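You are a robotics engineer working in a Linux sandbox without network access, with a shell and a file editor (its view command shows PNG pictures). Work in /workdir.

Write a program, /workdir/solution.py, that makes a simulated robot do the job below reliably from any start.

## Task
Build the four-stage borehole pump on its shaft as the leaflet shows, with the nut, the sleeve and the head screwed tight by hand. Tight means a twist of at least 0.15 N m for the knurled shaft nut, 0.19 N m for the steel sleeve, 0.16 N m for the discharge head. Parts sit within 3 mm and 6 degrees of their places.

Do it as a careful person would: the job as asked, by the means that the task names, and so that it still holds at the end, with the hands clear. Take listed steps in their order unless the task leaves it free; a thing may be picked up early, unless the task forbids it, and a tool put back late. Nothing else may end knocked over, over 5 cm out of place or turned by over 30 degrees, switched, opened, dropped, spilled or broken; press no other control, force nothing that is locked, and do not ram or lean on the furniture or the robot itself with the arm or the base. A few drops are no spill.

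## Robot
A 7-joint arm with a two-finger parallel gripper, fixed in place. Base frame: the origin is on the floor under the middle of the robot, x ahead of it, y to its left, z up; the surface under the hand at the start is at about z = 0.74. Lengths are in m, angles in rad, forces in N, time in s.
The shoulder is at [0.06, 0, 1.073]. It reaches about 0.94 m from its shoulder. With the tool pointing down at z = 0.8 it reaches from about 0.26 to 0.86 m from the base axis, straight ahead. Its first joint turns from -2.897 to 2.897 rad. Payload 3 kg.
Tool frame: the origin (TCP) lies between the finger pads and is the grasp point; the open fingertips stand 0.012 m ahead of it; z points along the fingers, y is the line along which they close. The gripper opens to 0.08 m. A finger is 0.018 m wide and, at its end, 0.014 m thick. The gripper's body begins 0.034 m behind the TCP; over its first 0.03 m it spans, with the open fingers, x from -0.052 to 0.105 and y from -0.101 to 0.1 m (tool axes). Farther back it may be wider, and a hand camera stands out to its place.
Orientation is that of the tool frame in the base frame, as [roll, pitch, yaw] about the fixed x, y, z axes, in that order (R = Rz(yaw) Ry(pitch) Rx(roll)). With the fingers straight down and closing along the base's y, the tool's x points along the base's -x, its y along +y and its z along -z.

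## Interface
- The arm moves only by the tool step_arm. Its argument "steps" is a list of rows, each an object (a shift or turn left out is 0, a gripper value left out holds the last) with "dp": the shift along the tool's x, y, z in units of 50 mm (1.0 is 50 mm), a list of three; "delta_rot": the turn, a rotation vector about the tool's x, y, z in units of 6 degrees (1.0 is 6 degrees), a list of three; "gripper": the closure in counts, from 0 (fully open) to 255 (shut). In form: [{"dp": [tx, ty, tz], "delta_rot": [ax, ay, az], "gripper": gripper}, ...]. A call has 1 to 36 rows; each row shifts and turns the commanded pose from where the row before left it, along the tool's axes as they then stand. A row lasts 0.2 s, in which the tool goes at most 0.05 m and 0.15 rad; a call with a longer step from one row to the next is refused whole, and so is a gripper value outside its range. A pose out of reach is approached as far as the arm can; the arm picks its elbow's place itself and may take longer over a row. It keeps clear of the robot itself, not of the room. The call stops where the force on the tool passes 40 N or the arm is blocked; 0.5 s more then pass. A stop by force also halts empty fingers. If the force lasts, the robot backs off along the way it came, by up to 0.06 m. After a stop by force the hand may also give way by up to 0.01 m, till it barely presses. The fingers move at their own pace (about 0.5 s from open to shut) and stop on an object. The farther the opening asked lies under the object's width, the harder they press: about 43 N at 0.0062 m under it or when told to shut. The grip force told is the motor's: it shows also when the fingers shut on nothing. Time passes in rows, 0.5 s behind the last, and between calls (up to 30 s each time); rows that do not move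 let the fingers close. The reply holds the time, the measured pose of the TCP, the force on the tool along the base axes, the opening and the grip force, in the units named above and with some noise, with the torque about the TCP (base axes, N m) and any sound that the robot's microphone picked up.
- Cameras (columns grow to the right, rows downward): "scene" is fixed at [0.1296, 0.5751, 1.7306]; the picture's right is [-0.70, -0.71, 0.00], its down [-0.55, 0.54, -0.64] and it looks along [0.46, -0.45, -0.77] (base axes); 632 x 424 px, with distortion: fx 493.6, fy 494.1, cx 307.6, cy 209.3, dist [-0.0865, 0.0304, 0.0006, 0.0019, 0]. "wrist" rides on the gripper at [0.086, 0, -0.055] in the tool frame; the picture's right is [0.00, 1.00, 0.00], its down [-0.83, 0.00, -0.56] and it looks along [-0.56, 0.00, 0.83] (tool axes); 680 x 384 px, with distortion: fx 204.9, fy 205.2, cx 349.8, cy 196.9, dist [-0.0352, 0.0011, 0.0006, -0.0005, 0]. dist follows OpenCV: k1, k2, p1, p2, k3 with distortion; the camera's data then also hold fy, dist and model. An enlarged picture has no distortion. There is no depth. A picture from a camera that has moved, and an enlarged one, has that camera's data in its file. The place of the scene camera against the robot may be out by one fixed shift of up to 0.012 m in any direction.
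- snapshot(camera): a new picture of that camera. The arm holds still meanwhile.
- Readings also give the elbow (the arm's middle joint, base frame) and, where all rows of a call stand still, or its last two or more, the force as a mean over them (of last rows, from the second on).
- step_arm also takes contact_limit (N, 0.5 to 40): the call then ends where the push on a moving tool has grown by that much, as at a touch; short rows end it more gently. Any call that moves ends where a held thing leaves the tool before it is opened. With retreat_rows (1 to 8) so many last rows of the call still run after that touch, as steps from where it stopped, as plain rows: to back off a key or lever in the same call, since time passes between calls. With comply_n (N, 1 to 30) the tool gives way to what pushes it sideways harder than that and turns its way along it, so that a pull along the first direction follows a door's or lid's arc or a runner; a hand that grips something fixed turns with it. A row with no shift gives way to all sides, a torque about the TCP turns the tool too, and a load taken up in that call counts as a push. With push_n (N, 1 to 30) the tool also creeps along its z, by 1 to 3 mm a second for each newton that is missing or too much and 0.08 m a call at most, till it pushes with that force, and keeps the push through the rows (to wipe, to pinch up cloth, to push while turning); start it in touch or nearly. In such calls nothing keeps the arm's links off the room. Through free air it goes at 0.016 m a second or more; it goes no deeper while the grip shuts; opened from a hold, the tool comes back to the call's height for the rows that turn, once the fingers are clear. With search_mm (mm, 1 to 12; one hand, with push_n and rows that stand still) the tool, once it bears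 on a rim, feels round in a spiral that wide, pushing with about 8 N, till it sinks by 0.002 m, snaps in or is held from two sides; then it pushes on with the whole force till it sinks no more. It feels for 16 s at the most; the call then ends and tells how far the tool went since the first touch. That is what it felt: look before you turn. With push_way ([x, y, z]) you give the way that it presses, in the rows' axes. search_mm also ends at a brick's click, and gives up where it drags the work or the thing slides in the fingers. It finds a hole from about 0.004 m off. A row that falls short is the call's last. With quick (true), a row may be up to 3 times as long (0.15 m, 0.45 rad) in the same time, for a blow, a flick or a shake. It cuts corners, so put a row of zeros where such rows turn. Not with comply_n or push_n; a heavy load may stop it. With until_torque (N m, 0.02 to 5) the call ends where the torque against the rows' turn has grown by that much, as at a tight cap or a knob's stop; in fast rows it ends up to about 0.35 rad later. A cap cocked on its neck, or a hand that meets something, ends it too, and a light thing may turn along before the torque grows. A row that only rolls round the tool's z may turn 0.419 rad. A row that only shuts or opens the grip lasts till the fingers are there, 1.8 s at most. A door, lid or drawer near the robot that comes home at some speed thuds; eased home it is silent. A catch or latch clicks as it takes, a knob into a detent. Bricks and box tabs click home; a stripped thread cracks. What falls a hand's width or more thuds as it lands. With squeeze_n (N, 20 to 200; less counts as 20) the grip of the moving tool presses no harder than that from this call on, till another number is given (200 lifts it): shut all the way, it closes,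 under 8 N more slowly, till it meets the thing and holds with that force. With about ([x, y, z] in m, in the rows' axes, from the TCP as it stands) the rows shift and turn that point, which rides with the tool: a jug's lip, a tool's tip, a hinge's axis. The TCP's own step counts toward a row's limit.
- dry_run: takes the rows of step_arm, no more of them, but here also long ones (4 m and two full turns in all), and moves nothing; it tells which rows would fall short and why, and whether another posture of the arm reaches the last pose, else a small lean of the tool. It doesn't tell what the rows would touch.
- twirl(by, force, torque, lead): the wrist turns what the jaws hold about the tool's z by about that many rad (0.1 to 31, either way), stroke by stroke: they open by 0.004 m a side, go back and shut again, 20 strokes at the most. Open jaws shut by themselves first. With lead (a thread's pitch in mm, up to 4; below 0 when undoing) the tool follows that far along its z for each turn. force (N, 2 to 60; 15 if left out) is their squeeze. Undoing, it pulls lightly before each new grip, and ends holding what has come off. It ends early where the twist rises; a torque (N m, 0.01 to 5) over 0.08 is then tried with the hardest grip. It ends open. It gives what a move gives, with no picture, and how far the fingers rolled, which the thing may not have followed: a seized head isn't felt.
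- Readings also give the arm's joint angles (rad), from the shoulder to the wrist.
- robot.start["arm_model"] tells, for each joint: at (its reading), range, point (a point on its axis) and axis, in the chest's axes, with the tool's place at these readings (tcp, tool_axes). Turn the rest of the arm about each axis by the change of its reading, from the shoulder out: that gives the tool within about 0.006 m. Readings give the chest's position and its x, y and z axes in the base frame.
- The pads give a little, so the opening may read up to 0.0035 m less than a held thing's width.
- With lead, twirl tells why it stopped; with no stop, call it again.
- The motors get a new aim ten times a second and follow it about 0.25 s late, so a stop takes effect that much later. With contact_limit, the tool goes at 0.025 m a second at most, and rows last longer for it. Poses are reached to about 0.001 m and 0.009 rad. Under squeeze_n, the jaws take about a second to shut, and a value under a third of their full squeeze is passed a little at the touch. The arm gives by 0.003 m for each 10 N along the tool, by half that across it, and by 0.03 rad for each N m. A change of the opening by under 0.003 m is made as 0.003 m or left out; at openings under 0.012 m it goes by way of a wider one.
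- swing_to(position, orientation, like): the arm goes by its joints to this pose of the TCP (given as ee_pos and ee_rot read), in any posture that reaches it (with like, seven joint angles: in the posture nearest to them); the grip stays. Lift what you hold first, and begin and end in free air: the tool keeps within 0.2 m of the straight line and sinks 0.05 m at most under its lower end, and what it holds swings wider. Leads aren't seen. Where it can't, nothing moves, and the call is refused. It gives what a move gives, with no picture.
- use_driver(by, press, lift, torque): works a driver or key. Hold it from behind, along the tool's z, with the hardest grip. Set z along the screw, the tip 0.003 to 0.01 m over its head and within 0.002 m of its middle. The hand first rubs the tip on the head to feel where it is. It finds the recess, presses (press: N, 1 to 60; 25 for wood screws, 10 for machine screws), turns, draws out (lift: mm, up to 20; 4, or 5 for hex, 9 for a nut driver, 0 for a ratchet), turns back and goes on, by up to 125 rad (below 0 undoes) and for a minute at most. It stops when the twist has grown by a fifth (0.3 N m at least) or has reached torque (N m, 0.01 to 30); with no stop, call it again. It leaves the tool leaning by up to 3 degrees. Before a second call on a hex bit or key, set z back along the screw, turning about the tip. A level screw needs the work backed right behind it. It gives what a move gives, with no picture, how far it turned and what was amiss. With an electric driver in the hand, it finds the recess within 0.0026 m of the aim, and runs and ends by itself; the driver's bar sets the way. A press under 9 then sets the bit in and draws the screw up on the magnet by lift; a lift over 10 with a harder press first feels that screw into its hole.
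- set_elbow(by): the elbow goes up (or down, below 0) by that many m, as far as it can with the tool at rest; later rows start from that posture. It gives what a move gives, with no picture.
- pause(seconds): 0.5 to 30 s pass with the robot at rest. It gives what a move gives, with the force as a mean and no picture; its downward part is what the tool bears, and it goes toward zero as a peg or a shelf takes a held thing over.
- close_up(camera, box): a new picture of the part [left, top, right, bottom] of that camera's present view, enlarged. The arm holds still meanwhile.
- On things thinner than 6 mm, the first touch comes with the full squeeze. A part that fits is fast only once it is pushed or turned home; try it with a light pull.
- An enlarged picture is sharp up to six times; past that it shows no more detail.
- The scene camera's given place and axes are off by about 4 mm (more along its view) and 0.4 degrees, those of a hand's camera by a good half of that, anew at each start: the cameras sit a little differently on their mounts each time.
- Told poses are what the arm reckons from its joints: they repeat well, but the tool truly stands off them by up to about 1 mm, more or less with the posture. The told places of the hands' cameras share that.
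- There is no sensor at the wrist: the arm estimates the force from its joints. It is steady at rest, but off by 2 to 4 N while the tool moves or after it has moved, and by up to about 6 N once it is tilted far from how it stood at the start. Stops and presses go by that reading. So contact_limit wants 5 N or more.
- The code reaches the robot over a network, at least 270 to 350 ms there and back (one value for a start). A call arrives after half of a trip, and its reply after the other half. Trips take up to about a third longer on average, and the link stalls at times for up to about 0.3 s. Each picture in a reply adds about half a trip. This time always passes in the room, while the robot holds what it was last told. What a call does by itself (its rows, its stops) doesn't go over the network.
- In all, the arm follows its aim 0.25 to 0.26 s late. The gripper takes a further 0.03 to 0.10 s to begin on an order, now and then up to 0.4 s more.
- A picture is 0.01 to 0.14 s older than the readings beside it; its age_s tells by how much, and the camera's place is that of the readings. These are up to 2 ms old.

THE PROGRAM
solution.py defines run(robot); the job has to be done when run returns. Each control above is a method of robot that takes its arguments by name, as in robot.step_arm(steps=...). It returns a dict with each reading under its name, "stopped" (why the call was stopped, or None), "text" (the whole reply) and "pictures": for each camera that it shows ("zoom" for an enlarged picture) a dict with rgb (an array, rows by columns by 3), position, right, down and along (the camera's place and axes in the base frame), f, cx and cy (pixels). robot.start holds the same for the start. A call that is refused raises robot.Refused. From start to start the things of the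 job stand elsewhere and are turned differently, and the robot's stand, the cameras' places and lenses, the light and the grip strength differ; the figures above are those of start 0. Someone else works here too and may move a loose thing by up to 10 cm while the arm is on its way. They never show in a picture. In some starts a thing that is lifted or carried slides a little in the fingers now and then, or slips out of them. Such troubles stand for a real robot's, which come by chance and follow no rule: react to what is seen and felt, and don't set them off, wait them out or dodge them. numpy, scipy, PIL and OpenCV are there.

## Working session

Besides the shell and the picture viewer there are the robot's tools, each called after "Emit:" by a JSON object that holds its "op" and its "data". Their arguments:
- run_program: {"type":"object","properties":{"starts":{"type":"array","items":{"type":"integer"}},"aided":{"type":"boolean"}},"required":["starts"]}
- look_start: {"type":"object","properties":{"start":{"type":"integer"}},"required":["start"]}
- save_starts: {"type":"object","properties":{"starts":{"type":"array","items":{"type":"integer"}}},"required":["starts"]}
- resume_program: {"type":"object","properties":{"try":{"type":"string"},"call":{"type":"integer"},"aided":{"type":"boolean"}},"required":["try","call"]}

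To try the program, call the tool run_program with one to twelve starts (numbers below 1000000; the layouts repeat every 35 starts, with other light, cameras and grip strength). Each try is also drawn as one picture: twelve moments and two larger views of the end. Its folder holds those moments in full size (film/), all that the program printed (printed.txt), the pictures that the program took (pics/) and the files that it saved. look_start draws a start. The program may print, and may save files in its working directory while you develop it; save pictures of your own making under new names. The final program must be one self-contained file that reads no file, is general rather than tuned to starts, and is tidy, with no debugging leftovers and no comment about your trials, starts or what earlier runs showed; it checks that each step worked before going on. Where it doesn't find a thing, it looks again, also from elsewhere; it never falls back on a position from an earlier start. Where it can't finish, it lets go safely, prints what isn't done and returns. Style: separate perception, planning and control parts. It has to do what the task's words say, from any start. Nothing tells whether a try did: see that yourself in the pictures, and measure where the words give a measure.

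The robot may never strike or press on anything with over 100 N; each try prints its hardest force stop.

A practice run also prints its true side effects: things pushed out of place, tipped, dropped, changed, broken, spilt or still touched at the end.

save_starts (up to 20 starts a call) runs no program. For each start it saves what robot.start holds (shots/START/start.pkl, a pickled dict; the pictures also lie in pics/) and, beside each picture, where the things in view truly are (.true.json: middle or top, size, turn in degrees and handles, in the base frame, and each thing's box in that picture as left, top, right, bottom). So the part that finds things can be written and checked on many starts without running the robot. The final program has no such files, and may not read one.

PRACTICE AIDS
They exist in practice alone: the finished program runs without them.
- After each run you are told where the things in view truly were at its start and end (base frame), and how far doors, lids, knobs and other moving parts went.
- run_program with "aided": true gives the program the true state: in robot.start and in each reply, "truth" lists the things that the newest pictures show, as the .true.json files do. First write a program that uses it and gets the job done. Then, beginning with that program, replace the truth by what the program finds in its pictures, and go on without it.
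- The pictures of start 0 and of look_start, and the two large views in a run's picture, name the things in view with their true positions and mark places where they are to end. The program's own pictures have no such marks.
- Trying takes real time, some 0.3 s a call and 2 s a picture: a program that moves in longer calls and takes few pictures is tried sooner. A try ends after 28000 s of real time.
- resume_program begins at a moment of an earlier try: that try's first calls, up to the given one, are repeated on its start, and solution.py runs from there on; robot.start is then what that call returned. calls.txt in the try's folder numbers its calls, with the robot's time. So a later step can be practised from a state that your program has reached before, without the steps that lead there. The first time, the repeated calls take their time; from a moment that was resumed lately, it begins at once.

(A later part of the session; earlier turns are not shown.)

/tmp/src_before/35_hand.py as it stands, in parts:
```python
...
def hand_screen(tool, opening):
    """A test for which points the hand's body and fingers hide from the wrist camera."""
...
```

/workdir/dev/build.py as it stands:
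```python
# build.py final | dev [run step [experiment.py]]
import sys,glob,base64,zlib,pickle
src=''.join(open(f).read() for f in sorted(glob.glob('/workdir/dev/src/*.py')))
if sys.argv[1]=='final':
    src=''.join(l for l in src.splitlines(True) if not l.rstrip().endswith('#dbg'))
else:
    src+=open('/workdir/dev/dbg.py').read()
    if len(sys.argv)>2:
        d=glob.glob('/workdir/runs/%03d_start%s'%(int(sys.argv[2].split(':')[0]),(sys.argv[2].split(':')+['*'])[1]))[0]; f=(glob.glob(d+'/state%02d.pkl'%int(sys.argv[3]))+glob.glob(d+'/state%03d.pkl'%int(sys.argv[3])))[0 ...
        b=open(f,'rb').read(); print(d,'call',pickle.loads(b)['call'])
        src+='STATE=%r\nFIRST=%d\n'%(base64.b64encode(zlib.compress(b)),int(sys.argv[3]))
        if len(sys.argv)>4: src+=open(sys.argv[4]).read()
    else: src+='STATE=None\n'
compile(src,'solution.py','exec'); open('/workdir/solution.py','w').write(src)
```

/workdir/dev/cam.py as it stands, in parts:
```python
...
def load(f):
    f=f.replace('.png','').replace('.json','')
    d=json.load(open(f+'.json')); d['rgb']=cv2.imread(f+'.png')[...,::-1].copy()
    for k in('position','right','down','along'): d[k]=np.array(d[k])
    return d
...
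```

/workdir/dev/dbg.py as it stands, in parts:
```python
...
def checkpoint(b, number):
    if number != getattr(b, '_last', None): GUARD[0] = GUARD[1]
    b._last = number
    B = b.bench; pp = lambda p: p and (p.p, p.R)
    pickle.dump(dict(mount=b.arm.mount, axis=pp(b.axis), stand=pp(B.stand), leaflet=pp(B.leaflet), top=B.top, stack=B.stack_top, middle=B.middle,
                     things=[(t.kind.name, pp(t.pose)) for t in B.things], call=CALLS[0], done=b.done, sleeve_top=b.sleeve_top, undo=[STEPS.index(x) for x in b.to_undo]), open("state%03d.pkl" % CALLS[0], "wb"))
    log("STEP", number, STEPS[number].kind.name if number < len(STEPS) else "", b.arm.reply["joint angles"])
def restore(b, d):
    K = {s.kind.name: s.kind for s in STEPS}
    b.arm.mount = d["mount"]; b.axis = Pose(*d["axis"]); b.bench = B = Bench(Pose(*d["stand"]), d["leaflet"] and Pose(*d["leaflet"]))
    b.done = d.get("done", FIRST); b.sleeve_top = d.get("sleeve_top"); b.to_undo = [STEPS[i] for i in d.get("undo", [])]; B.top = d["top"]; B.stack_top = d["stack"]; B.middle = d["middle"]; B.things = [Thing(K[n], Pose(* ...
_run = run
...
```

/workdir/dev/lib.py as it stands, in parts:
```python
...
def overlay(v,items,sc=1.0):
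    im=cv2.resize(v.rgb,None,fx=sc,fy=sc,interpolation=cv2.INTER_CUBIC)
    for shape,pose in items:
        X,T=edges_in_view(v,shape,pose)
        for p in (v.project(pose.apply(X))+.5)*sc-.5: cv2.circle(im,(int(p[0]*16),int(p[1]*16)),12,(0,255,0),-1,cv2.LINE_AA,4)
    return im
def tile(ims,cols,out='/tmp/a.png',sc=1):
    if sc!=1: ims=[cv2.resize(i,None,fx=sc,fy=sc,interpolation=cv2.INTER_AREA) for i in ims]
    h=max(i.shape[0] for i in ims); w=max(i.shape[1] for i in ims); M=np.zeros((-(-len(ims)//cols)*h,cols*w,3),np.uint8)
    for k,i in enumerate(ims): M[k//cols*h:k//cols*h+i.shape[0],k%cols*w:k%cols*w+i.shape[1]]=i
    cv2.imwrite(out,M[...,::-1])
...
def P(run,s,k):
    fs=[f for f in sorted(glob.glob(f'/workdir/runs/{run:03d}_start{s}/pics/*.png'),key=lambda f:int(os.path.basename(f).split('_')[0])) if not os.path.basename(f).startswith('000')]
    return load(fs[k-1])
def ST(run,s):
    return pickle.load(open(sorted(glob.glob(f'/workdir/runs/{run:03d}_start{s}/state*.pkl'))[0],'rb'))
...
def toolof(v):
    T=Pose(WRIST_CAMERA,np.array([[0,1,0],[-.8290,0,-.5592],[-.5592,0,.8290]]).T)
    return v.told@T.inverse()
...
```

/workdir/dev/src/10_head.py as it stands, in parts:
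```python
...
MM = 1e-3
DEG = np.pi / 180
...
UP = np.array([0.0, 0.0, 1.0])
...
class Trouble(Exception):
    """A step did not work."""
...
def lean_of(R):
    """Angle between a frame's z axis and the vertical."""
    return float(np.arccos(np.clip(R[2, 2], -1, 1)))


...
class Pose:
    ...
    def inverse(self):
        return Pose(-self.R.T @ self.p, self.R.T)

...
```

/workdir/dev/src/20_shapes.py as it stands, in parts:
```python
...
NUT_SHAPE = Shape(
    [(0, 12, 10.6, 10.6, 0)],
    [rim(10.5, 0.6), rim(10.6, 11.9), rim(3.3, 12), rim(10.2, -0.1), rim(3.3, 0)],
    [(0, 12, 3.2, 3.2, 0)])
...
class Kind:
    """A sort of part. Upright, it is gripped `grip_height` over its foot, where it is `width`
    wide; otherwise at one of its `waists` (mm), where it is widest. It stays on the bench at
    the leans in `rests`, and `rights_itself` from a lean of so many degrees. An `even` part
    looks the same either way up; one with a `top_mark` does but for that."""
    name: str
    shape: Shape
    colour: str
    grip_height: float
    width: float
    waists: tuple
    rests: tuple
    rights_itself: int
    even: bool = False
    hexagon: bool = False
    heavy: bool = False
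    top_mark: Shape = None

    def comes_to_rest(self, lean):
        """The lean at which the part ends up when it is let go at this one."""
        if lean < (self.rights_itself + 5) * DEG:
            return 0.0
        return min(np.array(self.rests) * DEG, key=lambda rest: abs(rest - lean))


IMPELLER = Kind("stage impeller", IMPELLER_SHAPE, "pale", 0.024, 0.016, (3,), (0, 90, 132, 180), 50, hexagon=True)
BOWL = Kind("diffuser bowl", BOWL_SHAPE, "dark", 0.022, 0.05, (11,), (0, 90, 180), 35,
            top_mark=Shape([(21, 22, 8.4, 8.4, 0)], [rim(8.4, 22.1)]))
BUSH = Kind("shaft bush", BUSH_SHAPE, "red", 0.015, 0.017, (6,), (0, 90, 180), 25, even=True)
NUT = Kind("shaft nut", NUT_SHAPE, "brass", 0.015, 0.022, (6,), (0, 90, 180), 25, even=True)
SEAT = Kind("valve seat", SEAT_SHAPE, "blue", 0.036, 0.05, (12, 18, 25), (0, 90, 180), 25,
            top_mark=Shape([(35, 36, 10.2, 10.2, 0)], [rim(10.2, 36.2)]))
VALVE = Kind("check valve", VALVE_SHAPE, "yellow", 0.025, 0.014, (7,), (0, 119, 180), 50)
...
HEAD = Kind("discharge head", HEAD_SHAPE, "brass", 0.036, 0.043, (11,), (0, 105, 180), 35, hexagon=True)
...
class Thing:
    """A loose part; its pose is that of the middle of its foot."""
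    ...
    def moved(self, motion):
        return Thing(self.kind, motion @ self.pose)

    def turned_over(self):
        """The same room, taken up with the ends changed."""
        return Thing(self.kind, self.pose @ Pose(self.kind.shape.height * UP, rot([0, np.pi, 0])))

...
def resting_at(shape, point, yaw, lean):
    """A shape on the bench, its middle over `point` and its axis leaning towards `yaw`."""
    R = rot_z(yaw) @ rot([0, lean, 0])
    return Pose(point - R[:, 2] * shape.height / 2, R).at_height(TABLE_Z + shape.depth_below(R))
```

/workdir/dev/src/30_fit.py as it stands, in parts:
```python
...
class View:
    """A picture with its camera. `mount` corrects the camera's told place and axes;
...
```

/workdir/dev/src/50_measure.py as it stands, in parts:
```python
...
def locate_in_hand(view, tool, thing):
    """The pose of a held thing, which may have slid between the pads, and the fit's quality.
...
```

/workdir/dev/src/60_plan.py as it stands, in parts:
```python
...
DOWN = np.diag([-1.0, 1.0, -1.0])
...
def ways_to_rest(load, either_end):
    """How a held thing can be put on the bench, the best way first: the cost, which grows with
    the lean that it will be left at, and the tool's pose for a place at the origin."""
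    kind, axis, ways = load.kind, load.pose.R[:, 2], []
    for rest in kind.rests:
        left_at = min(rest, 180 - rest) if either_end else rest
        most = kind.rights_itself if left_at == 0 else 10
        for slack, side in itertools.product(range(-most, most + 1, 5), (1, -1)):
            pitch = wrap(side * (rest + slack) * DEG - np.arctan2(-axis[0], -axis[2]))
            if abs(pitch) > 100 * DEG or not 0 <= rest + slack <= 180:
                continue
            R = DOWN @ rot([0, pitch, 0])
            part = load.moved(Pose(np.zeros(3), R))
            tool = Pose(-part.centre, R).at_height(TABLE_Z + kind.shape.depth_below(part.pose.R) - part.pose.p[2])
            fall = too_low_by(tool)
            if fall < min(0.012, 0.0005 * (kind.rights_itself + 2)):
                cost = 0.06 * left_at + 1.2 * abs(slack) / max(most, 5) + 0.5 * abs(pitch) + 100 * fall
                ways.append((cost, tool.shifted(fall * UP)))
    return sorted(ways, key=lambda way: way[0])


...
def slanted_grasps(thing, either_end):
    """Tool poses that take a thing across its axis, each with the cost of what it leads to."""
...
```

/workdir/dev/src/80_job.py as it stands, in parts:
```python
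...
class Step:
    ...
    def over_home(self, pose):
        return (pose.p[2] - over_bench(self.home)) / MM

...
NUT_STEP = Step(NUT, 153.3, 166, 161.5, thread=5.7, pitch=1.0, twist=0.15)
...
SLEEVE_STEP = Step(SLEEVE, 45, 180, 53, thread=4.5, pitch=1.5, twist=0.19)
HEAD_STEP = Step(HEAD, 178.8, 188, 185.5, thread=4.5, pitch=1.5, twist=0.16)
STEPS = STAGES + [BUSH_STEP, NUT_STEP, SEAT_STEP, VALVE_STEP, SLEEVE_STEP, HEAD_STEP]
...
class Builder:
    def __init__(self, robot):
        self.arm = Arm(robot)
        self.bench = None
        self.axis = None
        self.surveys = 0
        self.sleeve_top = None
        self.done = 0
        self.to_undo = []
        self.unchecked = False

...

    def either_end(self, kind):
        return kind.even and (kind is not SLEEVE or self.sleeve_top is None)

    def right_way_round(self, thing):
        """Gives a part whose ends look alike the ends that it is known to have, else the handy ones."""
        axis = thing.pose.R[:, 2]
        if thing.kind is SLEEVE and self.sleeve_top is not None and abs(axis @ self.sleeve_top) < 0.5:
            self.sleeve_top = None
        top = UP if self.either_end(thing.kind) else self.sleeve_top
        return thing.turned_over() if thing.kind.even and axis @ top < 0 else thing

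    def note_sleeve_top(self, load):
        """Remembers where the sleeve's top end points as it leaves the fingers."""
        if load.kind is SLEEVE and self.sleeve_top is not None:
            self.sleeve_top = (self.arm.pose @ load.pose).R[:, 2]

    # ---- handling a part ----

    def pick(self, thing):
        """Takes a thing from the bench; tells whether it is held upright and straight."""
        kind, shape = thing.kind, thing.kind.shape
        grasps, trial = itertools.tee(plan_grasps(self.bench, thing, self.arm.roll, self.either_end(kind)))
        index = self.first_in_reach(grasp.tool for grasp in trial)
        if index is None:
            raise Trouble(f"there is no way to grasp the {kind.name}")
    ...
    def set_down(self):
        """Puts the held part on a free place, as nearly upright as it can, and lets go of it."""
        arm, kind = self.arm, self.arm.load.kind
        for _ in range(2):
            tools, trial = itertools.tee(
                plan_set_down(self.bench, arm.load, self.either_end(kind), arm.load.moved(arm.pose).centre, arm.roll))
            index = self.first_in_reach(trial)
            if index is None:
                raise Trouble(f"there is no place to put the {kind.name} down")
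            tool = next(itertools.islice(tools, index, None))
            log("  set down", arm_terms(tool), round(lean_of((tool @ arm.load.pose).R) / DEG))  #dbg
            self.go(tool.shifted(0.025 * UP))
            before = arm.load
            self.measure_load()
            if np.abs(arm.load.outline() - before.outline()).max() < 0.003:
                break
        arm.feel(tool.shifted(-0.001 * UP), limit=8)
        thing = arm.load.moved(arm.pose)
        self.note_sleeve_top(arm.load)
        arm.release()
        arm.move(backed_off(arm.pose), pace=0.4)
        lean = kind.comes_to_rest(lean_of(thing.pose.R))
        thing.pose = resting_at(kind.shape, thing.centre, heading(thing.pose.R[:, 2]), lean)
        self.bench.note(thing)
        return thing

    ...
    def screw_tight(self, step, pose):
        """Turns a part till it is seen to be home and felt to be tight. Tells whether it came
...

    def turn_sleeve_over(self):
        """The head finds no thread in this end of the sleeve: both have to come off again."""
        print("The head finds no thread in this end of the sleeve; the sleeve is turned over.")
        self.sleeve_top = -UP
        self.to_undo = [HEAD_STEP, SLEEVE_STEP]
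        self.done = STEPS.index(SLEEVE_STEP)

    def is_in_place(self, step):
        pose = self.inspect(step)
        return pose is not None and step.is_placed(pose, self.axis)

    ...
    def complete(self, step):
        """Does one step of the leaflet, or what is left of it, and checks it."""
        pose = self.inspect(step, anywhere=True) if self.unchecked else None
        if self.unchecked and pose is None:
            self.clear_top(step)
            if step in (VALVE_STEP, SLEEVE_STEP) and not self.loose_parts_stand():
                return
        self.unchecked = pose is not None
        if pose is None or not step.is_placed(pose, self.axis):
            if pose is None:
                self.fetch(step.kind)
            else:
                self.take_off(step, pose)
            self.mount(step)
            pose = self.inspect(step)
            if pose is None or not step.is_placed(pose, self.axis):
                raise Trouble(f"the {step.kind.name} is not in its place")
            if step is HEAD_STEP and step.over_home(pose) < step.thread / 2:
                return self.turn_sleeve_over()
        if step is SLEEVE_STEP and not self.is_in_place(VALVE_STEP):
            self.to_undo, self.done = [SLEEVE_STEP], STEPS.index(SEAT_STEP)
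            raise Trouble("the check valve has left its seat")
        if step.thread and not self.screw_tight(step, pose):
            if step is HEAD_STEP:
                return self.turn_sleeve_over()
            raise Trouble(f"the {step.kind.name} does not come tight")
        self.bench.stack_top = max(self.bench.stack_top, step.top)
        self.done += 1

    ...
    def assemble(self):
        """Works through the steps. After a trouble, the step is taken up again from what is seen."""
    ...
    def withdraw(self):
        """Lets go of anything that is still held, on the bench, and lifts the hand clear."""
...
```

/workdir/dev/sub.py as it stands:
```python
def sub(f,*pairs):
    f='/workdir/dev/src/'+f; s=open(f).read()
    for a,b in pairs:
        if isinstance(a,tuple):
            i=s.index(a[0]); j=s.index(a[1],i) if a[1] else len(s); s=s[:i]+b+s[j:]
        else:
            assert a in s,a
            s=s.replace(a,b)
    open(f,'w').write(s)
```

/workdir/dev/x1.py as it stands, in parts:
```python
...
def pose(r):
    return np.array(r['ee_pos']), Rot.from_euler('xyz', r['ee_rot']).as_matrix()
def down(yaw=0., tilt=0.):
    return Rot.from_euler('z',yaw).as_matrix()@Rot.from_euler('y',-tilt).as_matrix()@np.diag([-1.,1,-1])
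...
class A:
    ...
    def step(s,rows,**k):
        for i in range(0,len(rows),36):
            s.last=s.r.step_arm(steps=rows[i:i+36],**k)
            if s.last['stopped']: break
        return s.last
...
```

View /tmp/a.png

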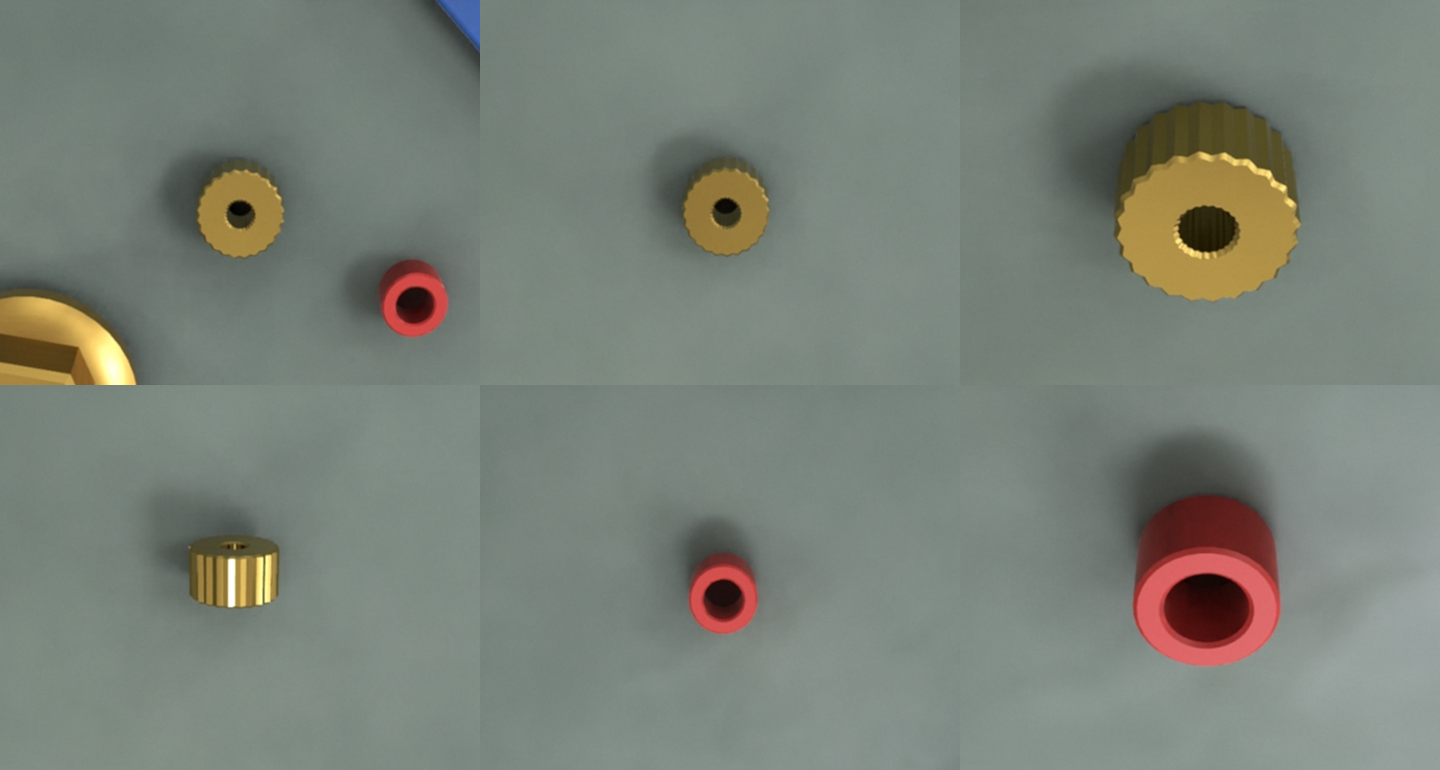

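```bash
cd /workdir; cat > /tmp/e3.py <<'E'
exec(open('dev/sub.py').read())
sub('20_shapes.py',
('''    the leans in `rests`, and `rights_itself` from a lean of so many degrees. An `even` part
    looks the same either way up; one with a `top_mark` does but for that."""''',
'''    the leans in `rests`; it `rights_itself` from a lean of so many degrees, and `settles` into
    the other rests from so many. An `even` part looks the same either way up; one with a
    `top_mark` does but for that."""'''),
('''    rights_itself: int
''','''    rights_itself: int
    settles: int = 10
'''),
('(0, 90, 180), 25, even=True)\nSEAT','(0, 90, 180), 25, settles=15, even=True)\nSEAT'))
sub('60_plan.py',('most = kind.rights_itself if left_at == 0 else 10','most = kind.rights_itself if left_at == 0 else kind.settles'))
sub('80_job.py',
('''        self.sleeve_top = None
        self.done = 0''','''        self.tops = {}
        self.done = 0'''),
(('    def either_end(self, kind):','    # ---- handling a part'),'''    def either_end(self, kind):
        return kind.even and kind not in self.tops

    def right_way_round(self, thing):
        """Gives a part whose ends look alike the ends that it is known to have, else the handy ones."""
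        kind, axis = thing.kind, thing.pose.R[:, 2]
        if kind in self.tops and abs(axis @ self.tops[kind]) < 0.5:
            del self.tops[kind]
        return thing.turned_over() if kind.even and axis @ self.tops.get(kind, UP) < 0 else thing

    def note_top(self, load):
        """Remembers where a part's top end, if it is known, points as it leaves the fingers."""
        if load.kind in self.tops:
            self.tops[load.kind] = (self.arm.pose @ load.pose).R[:, 2]

'''),
('self.note_sleeve_top(','self.note_top('),
(('    def turn_sleeve_over(self):','    def is_in_place('),'''    def turn_over(self, step):
        """The step's part finds no thread: the part whose ends look alike is upside down. It has
        to come off again, with what is on it."""
        culprit = SLEEVE_STEP if step is HEAD_STEP else step
        self.tops[culprit.kind] = -UP
        self.to_undo = STEPS[STEPS.index(culprit):self.done + 1][::-1]
        self.done = STEPS.index(culprit)
        raise Trouble(f"the {step.kind.name} finds no thread with the {culprit.kind.name} this way up")

'''),
('''            if step is HEAD_STEP and step.over_home(pose) < step.thread / 2:
                return self.turn_sleeve_over()
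''','''            if step in (NUT_STEP, HEAD_STEP) and step.over_home(pose) < step.thread / 2:
                self.turn_over(step)
'''),
('''            if step is HEAD_STEP:
                return self.turn_sleeve_over()
            raise Trouble(f"the {step.kind.name} does not come tight")
''','''            self.turn_over(step)
'''))
s=open('dev/dbg.py').read()
s=s.replace('sleeve_top=b.sleeve_top','tops={k.name: v for k, v in b.tops.items()}').replace('b.sleeve_top = d.get("sleeve_top")','b.tops = {K[n]: v for n, v in d.get("tops", {}).items()}')
open('dev/dbg.py','w').write(s)
E
python3 /tmp/e3.py; grep -n "sleeve_top" dev/src/* dev/dbg.py; ls runs/042_start54; sed -n '/def complete/,/def empty_hand/p' dev/src/80_job.py
```

```text
calls.txt
film
film.png
pics
printed.txt
solution.py
state268.pkl
state309.pkl
state366.pkl
state400.pkl
state426.pkl
state477.pkl
state524.pkl
state556.pkl
state577.pkl
state613.pkl
state633.pkl
state653.pkl
state694.pkl
    def complete(self, step):
        """Does one step of the leaflet, or what is left of it, and checks it."""
        pose = self.inspect(step, anywhere=True) if self.unchecked else None
        if self.unchecked and pose is None:
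            self.clear_top(step)
            if step in (VALVE_STEP, SLEEVE_STEP) and not self.loose_parts_stand():
                return
        self.unchecked = pose is not None
        if pose is None or not step.is_placed(pose, self.axis):
            if pose is None:
                self.fetch(step.kind)
            else:
                self.take_off(step, pose)
            self.mount(step)
            pose = self.inspect(step)
            if pose is None or not step.is_placed(pose, self.axis):
                raise Trouble(f"the {step.kind.name} is not in its place")
            if step in (NUT_STEP, HEAD_STEP) and step.over_home(pose) < step.thread / 2:
                self.turn_over(step)
        if step is SLEEVE_STEP and not self.is_in_place(VALVE_STEP):
            self.to_undo, self.done = [SLEEVE_STEP], STEPS.index(SEAT_STEP)
            raise Trouble("the check valve has left its seat")
        if step.thread and not self.screw_tight(step, pose):
            self.turn_over(step)
        self.bench.stack_top = max(self.bench.stack_top, step.top)
        self.done += 1

    def empty_hand(self):
```

```bash
cd /workdir; cat > /tmp/e4.py <<'E'
exec(open('dev/sub.py').read())
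sub('80_job.py',
('''        if step.thread and not self.screw_tight(step, pose):
            self.turn_over(step)
''','''        if step.thread and not self.screw_tight(step, pose):
            if step in (NUT_STEP, HEAD_STEP):
                self.turn_over(step)
            raise Trouble(f"the {step.kind.name} does not come tight")
'''))
E
python3 /tmp/e4.py; cat > dev/exp/one.py <<'E'
def experiment(b):
    del STEPS[b.done + 1:]
    b.assemble(); b.withdraw()
E
python3 dev/build.py dev 42:54 309 dev/exp/one.py; sed -n '97,101p' runs/042_start54/calls.txt; head -3 runs/042_start54/calls.txt; wc -l runs/042_start54/calls.txt; grep "^30[7-9] \|^31[0-1] " runs/042_start54/calls.txt
```

```text
/workdir/runs/042_start54 call 309
97 171.2 s close_up
98 174.8 s step_arm
99 176.8 s step_arm
100 177.1 s close_up
101 178.2 s dry_run
1 0.2 s snapshot
2 0.6 s snapshot
3 4.0 s step_arm
720 runs/042_start54/calls.txt
307 537.6 s step_arm
308 539.2 s step_arm
309 539.5 s close_up
310 541.3 s step_arm
311 544.0 s step_arm
```

Emit:
{"op": "resume_program", "data": {"try": "042_start54", "call": 309}}

```text
start 54: the program ran to its end; ended at 2280 s after 1200 calls; force stops 0; side effects: none; picture: runs/043_start54/film.png
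truly, at the start (base frame, m): stage impeller middle [0.798, 0.21, 0.751], turned -173.0 degrees; diffuser bowl middle [0.653, 0.123, 0.751], turned -20.0 degrees; stage impeller middle [0.648, 0.245, 0.751], turned -106.0 degrees; diffuser bowl middle [0.575, -0.152, 0.751], turned -29.0 degrees; stage impeller middle [0.659, -0.184, 0.751], turned 88.0 degrees; diffuser bowl middle [0.572, -0.276, 0.751], turned -27.0 degrees; stage impeller middle [0.517, 0.046, 0.751], turned 48.0 degrees; diffuser bowl middle [0.477, -0.147, 0.751], turned 103.0 degrees; shaft bush middle [0.711, 0.001, 0.746], turned -35.0 degrees; valve seat middle [0.459, -0.05, 0.758], turned -118.0 degrees; check valve middle [0.582, 0.245, 0.752], turned -92.0 degrees; knurled shaft nut middle [0.725, -0.047, 0.746], turned -69.0 degrees; steel sleeve middle [0.705, -0.288, 0.768], turned 31.0 degrees; discharge head middle [0.799, -0.054, 0.759], turned 94.0 degrees
truly, at the end (base frame, m): 
ile "solution.py", line 2063, in experiment
    b.assemble(); b.withdraw()
    ~~~~~~~~~~^^
  File "solution.py", line 1976, in assemble
    self.complete(STEPS[self.done])
    ~~~~~~~~~~~~~^^^^^^^^^^^^^^^^^^
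  File "solution.py", line 1935, in complete
    self.fetch(step.kind)
    ~~~~~~~~~~^^^^^^^^^^^
  File "solution.py", line 1760, in fetch
    raise Trouble(f"the {kind.name} could not be stood upright")
<run_path>.Trouble: the shaft nut could not be stood upright

END [1509, 2280.1, 274]
```

```bash
cd /workdir; grep -v "^ee_\|^force\|^t$\|^to\|settle\|feel\|elbow\|hover\|in hand\| grip \|changed by" runs/043_start54/printed.txt | cut -c1-130 | head -50
```

```text
[310 0 p1] STEP 9 shaft nut [-0.197, 0.164, 0.108, 2.213, -0.028, 0.764, -1.597]
[313 544 p2]   look shaft nut [ 0.4971 -0.2791  0.746 ] [-0.1001 -0.0102] 0 [0.95, 0.93]
[314 544 p2]   grasp [-0.57  0.52  0.76  0.   -0.    1.57] True 0.04 0.0
[327 566 p4]   foot at 153.83
[330 569 p5]   on pump [-0.2564  0.0857 -0.5472] 0.870273381320578 0.97
Step 10: the shaft nut finds no thread with the shaft nut this way up.
[330 569 p5] STEP 9 shaft nut [-0.199, 0.141, 0.11, 2.204, -0.023, 0.794, -1.597]
[332 571 p6]   on pump [-0.2079  0.0782 -0.2756] 0.7613263615555538 0.97
[338 579 p6]   set down [ 0.33  0.42  0.76 -0.01  0.    1.57] 179
[344 590 p7] STEP 9 shaft nut [0.023, 0.229, 0.262, 2.642, -0.218, 0.286, -1.407]
[346 593 p8]   look shaft nut [0.4581 0.1344 0.746 ] [ 0.5513 -0.9174] 180 [0.99, 0.97]
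[347 593 p8]   grasp [0.33 0.42 0.75 0.   0.   1.62] False 0.039 13.3
[352 601 p9]   set down [ 0.33  0.42  0.75 -0.01 -0.    1.57] 180
[359 611 p11]   look shaft nut [0.4575 0.1349 0.746 ] [ 1.0753 -0.0205] 180 [0.97, 0.97]
[360 611 p11]   grasp [ 0.33  0.42  0.75  0.   -0.    1.5 ] False 0.039 13.3
[365 620 p12]   set down [ 0.33  0.42  0.75 -0.   -0.    1.57] 180
[372 630 p14]   look shaft nut [0.4567 0.1348 0.746 ] [-0.0744  0.1688] 180 [0.98, 0.96]
[373 630 p14]   grasp [0.33 0.42 0.75 0.   0.   1.65] False 0.039 13.3
[378 638 p15]   set down [0.33 0.42 0.75 0.   0.   1.57] 180
[385 649 p17]   look shaft nut [0.4581 0.1351 0.746 ] [ 0.0302 -0.5023] 180 [0.97, 0.97]
[386 649 p17]   grasp [0.33 0.42 0.75 0.   0.   1.49] False 0.039 13.3
[391 658 p18]   set down [0.33 0.42 0.75 0.   0.   1.57] 180
[398 668 p20]   look shaft nut [0.457  0.1346 0.746 ] [ 0.1996 -0.011 ] 180 [0.99, 0.96]
[399 668 p20]   grasp [0.33 0.42 0.75 0.   0.   1.52] False 0.039 13.3
[404 677 p21]   set down [ 0.33  0.42  0.75  0.   -0.    1.57] 180
[411 687 p23]   look shaft nut [0.4572 0.1352 0.746 ] [-0.2582  0.2281] 180 [0.98, 0.97]
[412 687 p23]   grasp [0.33 0.42 0.75 0.   0.   1.69] False 0.039 13.3
[417 696 p24]   set down [ 0.33  0.42  0.75 -0.01  0.    1.57] 180
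[424 706 p26]   look shaft nut [0.4575 0.1341 0.746 ] [ 1.12 -1.94] 0 [0.97, 0.98]
[425 706 p26]   grasp [0.33 0.42 0.75 0.   0.   1.67] False 0.039 13.3
[430 715 p27]   set down [ 0.33  0.42  0.76  0.01 -0.    1.57] 180
[437 726 p29]   look shaft nut [0.4574 0.1352 0.746 ] [-0.0854  0.0168] 180 [0.97, 0.97]
[438 726 p29]   grasp [0.33 0.42 0.75 0.   0.   1.61] False 0.039 13.3
[443 734 p30]   set down [0.33 0.42 0.75 0.   0.   1.57] 180
Step 10: the shaft nut could not be stood upright.
[448 742 p31] STEP 9 shaft nut [-0.11, 0.244, 0.372, 2.641, -0.314, 0.284, -1.34]
[450 744 p32]   look shaft nut [0.4572 0.1352 0.746 ] [ 0.3665 -0.2247] 180 [0.98, 0.97]
[451 744 p32]   grasp [0.33 0.42 0.75 0.   0.   1.56] False 0.039 13.3
[456 753 p33]   set down [ 0.33  0.42  0.75 -0.   -0.    1.57] 180
[463 763 p35]   look shaft nut [0.4565 0.1343 0.746 ] [ 0.5938 -0.1825] 180 [0.97, 0.97]
[464 763 p35]   grasp [0.33 0.42 0.75 0.   0.   1.69] False 0.039 13.3
[469 772 p36]   set down [ 0.33  0.42  0.75  0.   -0.    1.57] 180
[476 782 p38]   look shaft nut [0.4575 0.1355 0.746 ] [-0.3245  0.1172] 0 [0.97, 0.97]
[477 782 p38]   grasp [0.33 0.42 0.75 0.   0.   1.63] False 0.039 13.3
[482 790 p39]   set down [0.33 0.42 0.75 0.   0.   1.57] 180
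[489 801 p41]   look shaft nut [0.4581 0.1347 0.746 ] [ 0.2571 -0.2274] 180 [0.96, 0.94]
[490 801 p41]   grasp [0.33 0.42 0.75 0.   0.   1.63] False 0.039 13.3
[495 810 p42]   set down [ 0.33  0.42  0.75 -0.   -0.    1.57] 180
[502 820 p44]   look shaft nut [0.4577 0.1349 0.746 ] [-0.0133  0.0001] 180 [0.97, 0.96]
[503 820 p44]   grasp [0.33 0.42 0.75 0.   0.   1.48] False 0.039 13.3
```

```bash
cd /workdir; cat > /tmp/y1.py <<'E'
exec(open('/workdir/dev/lib.py').read())
import dataclasses
def table(K,lean):
    th=Thing(K,resting_at(K.shape,np.array([.5,0,.75]),0,lean*DEG)); seen={}
    for g,c in slanted_grasps(th,False):
        tilt=round(np.arcsin(g.R[2,0])/DEG)
        if abs(g.R[2,1])>.01 or tilt in seen: continue
        w=ways_to_rest(th.moved(g.inverse()),False)[0]
        seen[tilt]=(round(c,1),round(lean_of((w[1]@g.inverse()@th.pose).R)/DEG))
    print(K.name,lean,K.settles,{k:(float(a),b) for k,(a,b) in seen.items()})
for s in (10,15,20,25): table(dataclasses.replace(NUT,settles=s),180)
table(NUT,90)
for K in (VALVE,IMPELLER,HEAD,BOWL,SEAT):
    for l in K.rests[1:]:
        th=Thing(K,resting_at(K.shape,np.array([.5,0,.75]),0,l*DEG)); g,c=min(slanted_grasps(th,False),key=lambda x:x[1])
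        w=ways_to_rest(th.moved(g.inverse()),False)[0]; print(K.name,l,'->',round(lean_of((w[1]@g.inverse()@th.pose).R)/DEG),round(c,1),round(np.arcsin(g.R[2,0])/DEG),round(np.arcsin(w[1].R[2,0])/DEG))
E
python3 /tmp/y1.py
```

```text
shaft nut 180 10 {0: (13.3, 180), 5: (13.4, 180), 10: (13.5, 180), 30: (13.7, 180), 35: (13.8, 180), -10: (13.5, 180), -5: (13.4, 180)}
shaft nut 180 15 {0: (13.3, 180), 5: (13.4, 180), 10: (13.5, 180), 30: (13.7, 180), 35: (13.8, 180), -10: (13.5, 180), -5: (13.4, 180)}
shaft nut 180 20 {0: (13.3, 180), 5: (13.4, 180), 10: (13.5, 180), 30: (13.7, 180), 35: (13.8, 180), -10: (13.5, 180), -5: (13.4, 180)}
shaft nut 180 25 {0: (13.3, 180), 5: (13.4, 180), 10: (13.5, 180), 30: (10.8, 115), 35: (9.7, 115), -10: (10.2, 115), -5: (13.4, 180)}
shaft nut 90 15 {-30: (8.1, 90), -25: (8.0, 90), -20: (7.9, 90), -15: (7.9, 90), -10: (7.8, 90), -5: (7.7, 90), 0: (7.6, 90), 5: (7.7, 90), 10: (7.8, 90), 15: (7.9, 90), 20: (7.9, 90), 25: (8.0, 90), 30: (8.0, 90), 35: (4.4, 25), 40: (4.2, 25), 45: (4.1, 20), 50: (4.0, 15)}
check valve 119 -> 50 3.7 49 -20
check valve 180 -> 119 9.3 50 -11
stage impeller 90 -> 40 3.0 50 0
stage impeller 132 -> 50 3.6 52 -30
stage impeller 180 -> 95 8.4 55 -30
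discharge head 105 -> 20 2.9 60 -25
discharge head 180 -> 105 8.5 60 -15
diffuser bowl 90 -> 15 2.7 55 -20
diffuser bowl 180 -> 90 8.6 -30 60
valve seat 90 -> 0 2.3 60 -30
valve seat 180 -> 90 7.8 60 -30
```

```bash
cd /workdir; sed -i 's/25, settles=15, even=True/25, settles=25, even=True/' dev/src/20_shapes.py; cat > /tmp/e5.py <<'E'
exec(open('dev/sub.py').read())
sub('80_job.py',
('''        raise Trouble(f"the {step.kind.name} finds no thread with the {culprit.kind.name} this way up")''',
'''        raise Trouble(f"no thread is found; the {culprit.kind.name} has to be turned over")'''))
E
python3 /tmp/e5.py; cat > dev/exp/one.py <<'E'
def experiment(b):
    del STEPS[b.done + 1:]
    global TRIES_PER_STEP
    TRIES_PER_STEP = 5
    b.assemble(); b.withdraw()
E
python3 dev/build.py dev 42:54 309 dev/exp/one.py
```

```text
/workdir/runs/042_start54 call 309
```

Emit:
{"op": "resume_program", "data": {"try": "042_start54", "call": 309}}

```text
start 54: the program ran to its end; ended at 904 s after 127 calls; force stops 0; side effects: none; picture: runs/044_start54/film.png
truly, at the start (base frame, m): stage impeller middle [0.798, 0.21, 0.751], turned -173.0 degrees; diffuser bowl middle [0.653, 0.123, 0.751], turned -20.0 degrees; stage impeller middle [0.648, 0.245, 0.751], turned -106.0 degrees; diffuser bowl middle [0.575, -0.152, 0.751], turned -29.0 degrees; stage impeller middle [0.659, -0.184, 0.751], turned 88.0 degrees; diffuser bowl middle [0.572, -0.276, 0.751], turned -27.0 degrees; stage impeller middle [0.517, 0.046, 0.751], turned 48.0 degrees; diffuser bowl middle [0.477, -0.147, 0.751], turned 103.0 degrees; shaft bush middle [0.711, 0.001, 0.746], turned -35.0 degrees; valve seat middle [0.459, -0.05, 0.758], turned -118.0 degrees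; check valve middle [0.582, 0.245, 0.752], turned -92.0 degrees; knurled shaft nut middle [0.725, -0.047, 0.746], turned -69.0 degrees; steel sleeve middle [0.705, -0.288, 0.768], turned 31.0 degrees; discharge head middle [0.799, -0.054, 0.759], turned 94.0 degrees
truly, at the end (base frame, m): stage impeller middle [0.605, -0.05, 0.871], turned 148.0 degrees; diffuser bowl middle [0.605, -0.051, 0.848], turned -32.0 degrees; diffuser bowl middle [0.604, -0.05, 0.804], turned -21.0 degrees; diffuser bowl middle [0.605, -0.051, 0.87], turned 1.0 degrees; diffuser bowl middle [0.605, -0.049, 0.826], turned 128.0 degrees; shaft bush middle [0.605, -0.05, 0.888], turned -22.0 degrees; valve seat middle [0.459, -0.05, 0.758], turned -118.0 degrees; check valve middle [0.582, 0.245, 0.752], turned -92.0 degrees; knurled shaft nut middle [0.605, -0.05, 0.9], turned 70.0 degrees; steel sleeve middle [0.705, -0.288, 0.768], turned 31.0 degrees; discharge head middle [0.799, -0.054, 0.759], turned 94.0 degrees; leaflet middle [0.965, -0.065, 0.873], turned -83.0 degrees
2 7
[429 826 p19]   on pump [-0.06 -0.03  2.54] 0.5595839716186275 0.92
[431 832 p19]    feel [ 0.255  -0.0378 -0.1424] [ 0.3  1.3 -1. ]
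[432 833 p19]    settle [ 0.055  -0.1378  0.0576] [-0.2362 -0.3367 -0.302 ]
[433 900 p19]    ! the twist at the wrist rose to the torque asked for None [ 0.6049 -0.0503  0.9088] [ 0.5  0.3 -1.4] 0.0328 
[433 900 p19]    twirl [ 0.6049 -0.0503  0.9088] 0.0328 18.012 8
[435 902 p20]   on pump [ 0.1307  0.2021 -0.0327] 0.7449272895038718 0.9
END [436, 904.1, 20]
```

```bash
cd /workdir; grep -v "^ee_\|^force\|^t$\|^to\|settle\|feel\|elbow\|hover\|in hand\| grip \|changed by\|STEP" runs/044_start54/printed.txt | cut -c1-130 | head -40
```

```text
[313 544 p2]   look shaft nut [ 0.4972 -0.2793  0.746 ] [-0.0052 -0.2459] 0 [0.96, 0.93]
[314 544 p2]   grasp [-0.57  0.52  0.76  0.   -0.    1.57] True 0.04 0.0
[328 567 p4]   foot at 163.82
[340 580 p5]   foot at 153.63
[343 583 p6]   on pump [-0.1973  0.0889  0.1591] 0.6216834217984559 0.97
Step 10: no thread is found; the shaft nut has to be turned over.
[345 584 p7]   on pump [-0.2789  0.0723  0.3236] 0.6507538437315296 0.97
[352 593 p7]   set down [ 0.33  0.42  0.76  0.   -0.    1.57] 179
[360 608 p9]   look shaft nut [0.4574 0.1346 0.746 ] [ 0.6366 -0.318 ] 180 [0.99, 0.98]
[361 608 p9]   grasp [ 0.33  0.42  0.76 -0.61  0.01  1.56] False 0.039 10.0
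[367 618 p10]   set down [ 0.35  0.42  0.76 -0.52  0.01 -1.6 ] 115
[378 648 p11]    swung [ 0.31 -0.3   0.01  2.37  0.    1.07  1.19]
[380 650 p12]   look shaft nut [0.4519 0.1395 0.7506] [-5.66  4.03] 90 [0.69, 0.42, 0.14, 0.13, 0.46, 0.37, 0.74, 0.2, 0.31]
[381 650 p12]   grasp [0.34 0.42 0.76 0.44 0.02 1.61] False 0.039 4.7
[387 672 p13]   set down [ 0.34  0.42  0.76 -0.87  0.01  1.56] 15
[398 696 p14]    swung [ 0.34 -0.3  -0.01  2.37 -0.    1.08 -1.5 ]
[400 698 p15]   look shaft nut [0.4557 0.1377 0.746 ] [-1.23  3.03] 0 [0.97, 0.96]
[401 698 p15]   grasp [0.33 0.42 0.75 0.   0.   1.56] True 0.04 0.0
[416 722 p17]   foot at 158.91
[419 724 p18]   on pump [-0.06  0.04  5.86] 0.48515064461188834 0.94
[423 792 p18]    twirl [ 0.6057 -0.0501  0.9105] 0.0332 19.722 7
[429 826 p19]   on pump [-0.06 -0.03  2.54] 0.5595839716186275 0.92
[433 900 p19]    ! the twist at the wrist rose to the torque asked for None [ 0.6049 -0.0503  0.9088] [ 0.5  0.3 -1.4] 0.0328 
[433 900 p19]    twirl [ 0.6049 -0.0503  0.9088] 0.0328 18.012 8
[435 902 p20]   on pump [ 0.1307  0.2021 -0.0327] 0.7449272895038718 0.9
END [436, 904.1, 20]                                                                                                              
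```

```bash
cd /workdir; sed -n '/\[314 /,/\[343 /p' runs/044_start54/printed.txt | cut -c1-170;  sed -n '/\[401 /,/\[419 /p' runs/044_start54/printed.txt | cut -c1-170
```

```text
[314 544 p2]   grasp [-0.57  0.52  0.76  0.   -0.    1.57] True 0.04 0.0
[316 548 p3]   hover [-0.4974  0.0785] 0.95
[317 551 p3]    feel [-0.0715 -0.268   0.3   ] [-0.4  1.1 -0.1]
[318 553 p3]    grip 0.0208 30.2
[321 558 p4]   in hand [-0.18  1.58  0.67] [-0.0096 -0.0744 -0.    ] 0.94
[322 560 p4]    settle [-0.3448  0.0168  0.5228] [-0.2185 -0.1536  0.2727]
[323 562 p4]    feel [-0.1448 -0.4832 -0.5772] [ 0.8  0.7 -1.1]
[327 566 p4]    settle [-0.2448 -0.2832 -0.1772] [ 0.0284  0.2483 -0.2446]
[328 567 p4]    ! stopped in row 3: the force on the tool changed by as much as was aske None [ 0.6063 -0.0512  0.92  ] [ 0.6  0.4 -0.3] 0.0208 
[328 567 p4]    feel [ 0.26 -0.98 11.02] [ 0.6  0.4 -0.3]
[328 567 p4]   foot at 163.82
[329 568 p4]    feel [-0.0448  0.2168 -0.6772] [ 1.8  0.9 -2.8]
[331 570 p5]   in hand [-0.1854 -1.1213 -0.6006] [-0.0032 -0.1118  0.    ] 0.93
[335 575 p5]    settle [-0.2192  0.0256 -0.3742] [ 0.0024 -0.2741 -0.0701]
[336 576 p5]    feel [-0.0192  0.5256  0.2258] [ 0.9  1.1 -1.1]
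[339 579 p5]    settle [-0.2192  0.2256  0.2258] [ 0.197   0.2442 -0.0724]
[340 580 p5]    feel [0.0808 0.2256 0.8258] [0.6 1.  1.6]
[340 580 p5]   foot at 153.63
[343 583 p6]   on pump [-0.1973  0.0889  0.1591] 0.6216834217984559 0.97
[401 698 p15]   grasp [0.33 0.42 0.75 0.   0.   1.56] True 0.04 0.0
[403 702 p16]   hover [-0.0229 -0.076 ] 0.97
[404 705 p16]    feel [ 0.7906 -0.2372  0.2   ] [ 1.5  0.  -1.6]
[405 706 p16]    grip 0.0208 30.6
[408 712 p17]   in hand [-0.322   0.1963  0.9934] [-0.0021 -0.1066  0.    ] 0.94
[413 718 p17]    settle [ 0.1074  0.2967 -0.3948] [ 0.1245  0.398  -0.2768]
[414 719 p17]    feel [ 0.0074 -0.0033  0.1052] [ 0.5  0.9 -2. ]
[415 720 p17]    settle [0.1074 0.1967 0.1052] [-0.1252 -0.0607  0.1249]
[416 722 p17]    ! stopped in row 3: the force on the tool changed by as much as was aske None [ 0.6051 -0.0506  0.9152] [ 1.7  0.1 -0.9] 0.0208 
[416 722 p17]    feel [-0.09 -0.1   6.11] [ 1.7  0.1 -0.9]
[416 722 p17]   foot at 158.91
[419 724 p18]   on pump [-0.06  0.04  5.86] 0.48515064461188834 0.94
```

```bash
cd /workdir; cat > /tmp/y2.py <<'E'
exec(open('/workdir/dev/lib.py').read())
mount=ST(42,54)['mount']; ims=[]
fs=sorted(glob.glob('/workdir/runs/044_start54/pics/*.png')); print([os.path.basename(f) for f in fs[:7]])
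for k in (4,5,17):
    v=View(P(44,54,k),mount); tool=toolof(v); v.screen=hand_screen(tool,.021)
    th=Thing(NUT,tool@Pose(np.array([0,0,NUT.grip_height]),DOWN))
    pose,q=locate_in_hand(v,tool,th); print(k,(tool.inverse()@pose).p/MM,q)
    ims.append(overlay(v,[(NUT_SHAPE,pose)]))
tile(ims,2)
E
python3 /tmp/y2.py
```

```text
['355_zoom.png', '356_wrist.png', '359_zoom.png', '362_zoom.png', '367_zoom.png', '378_zoom.png', '390_zoom.png']
4 [ 0.5121 -0.0018 14.6566] 0.0
5 [ 0.0306  0.126  17.2614] 0.8842093968486234
17 [ 0.5111  0.0011 14.6616] 0.0
```

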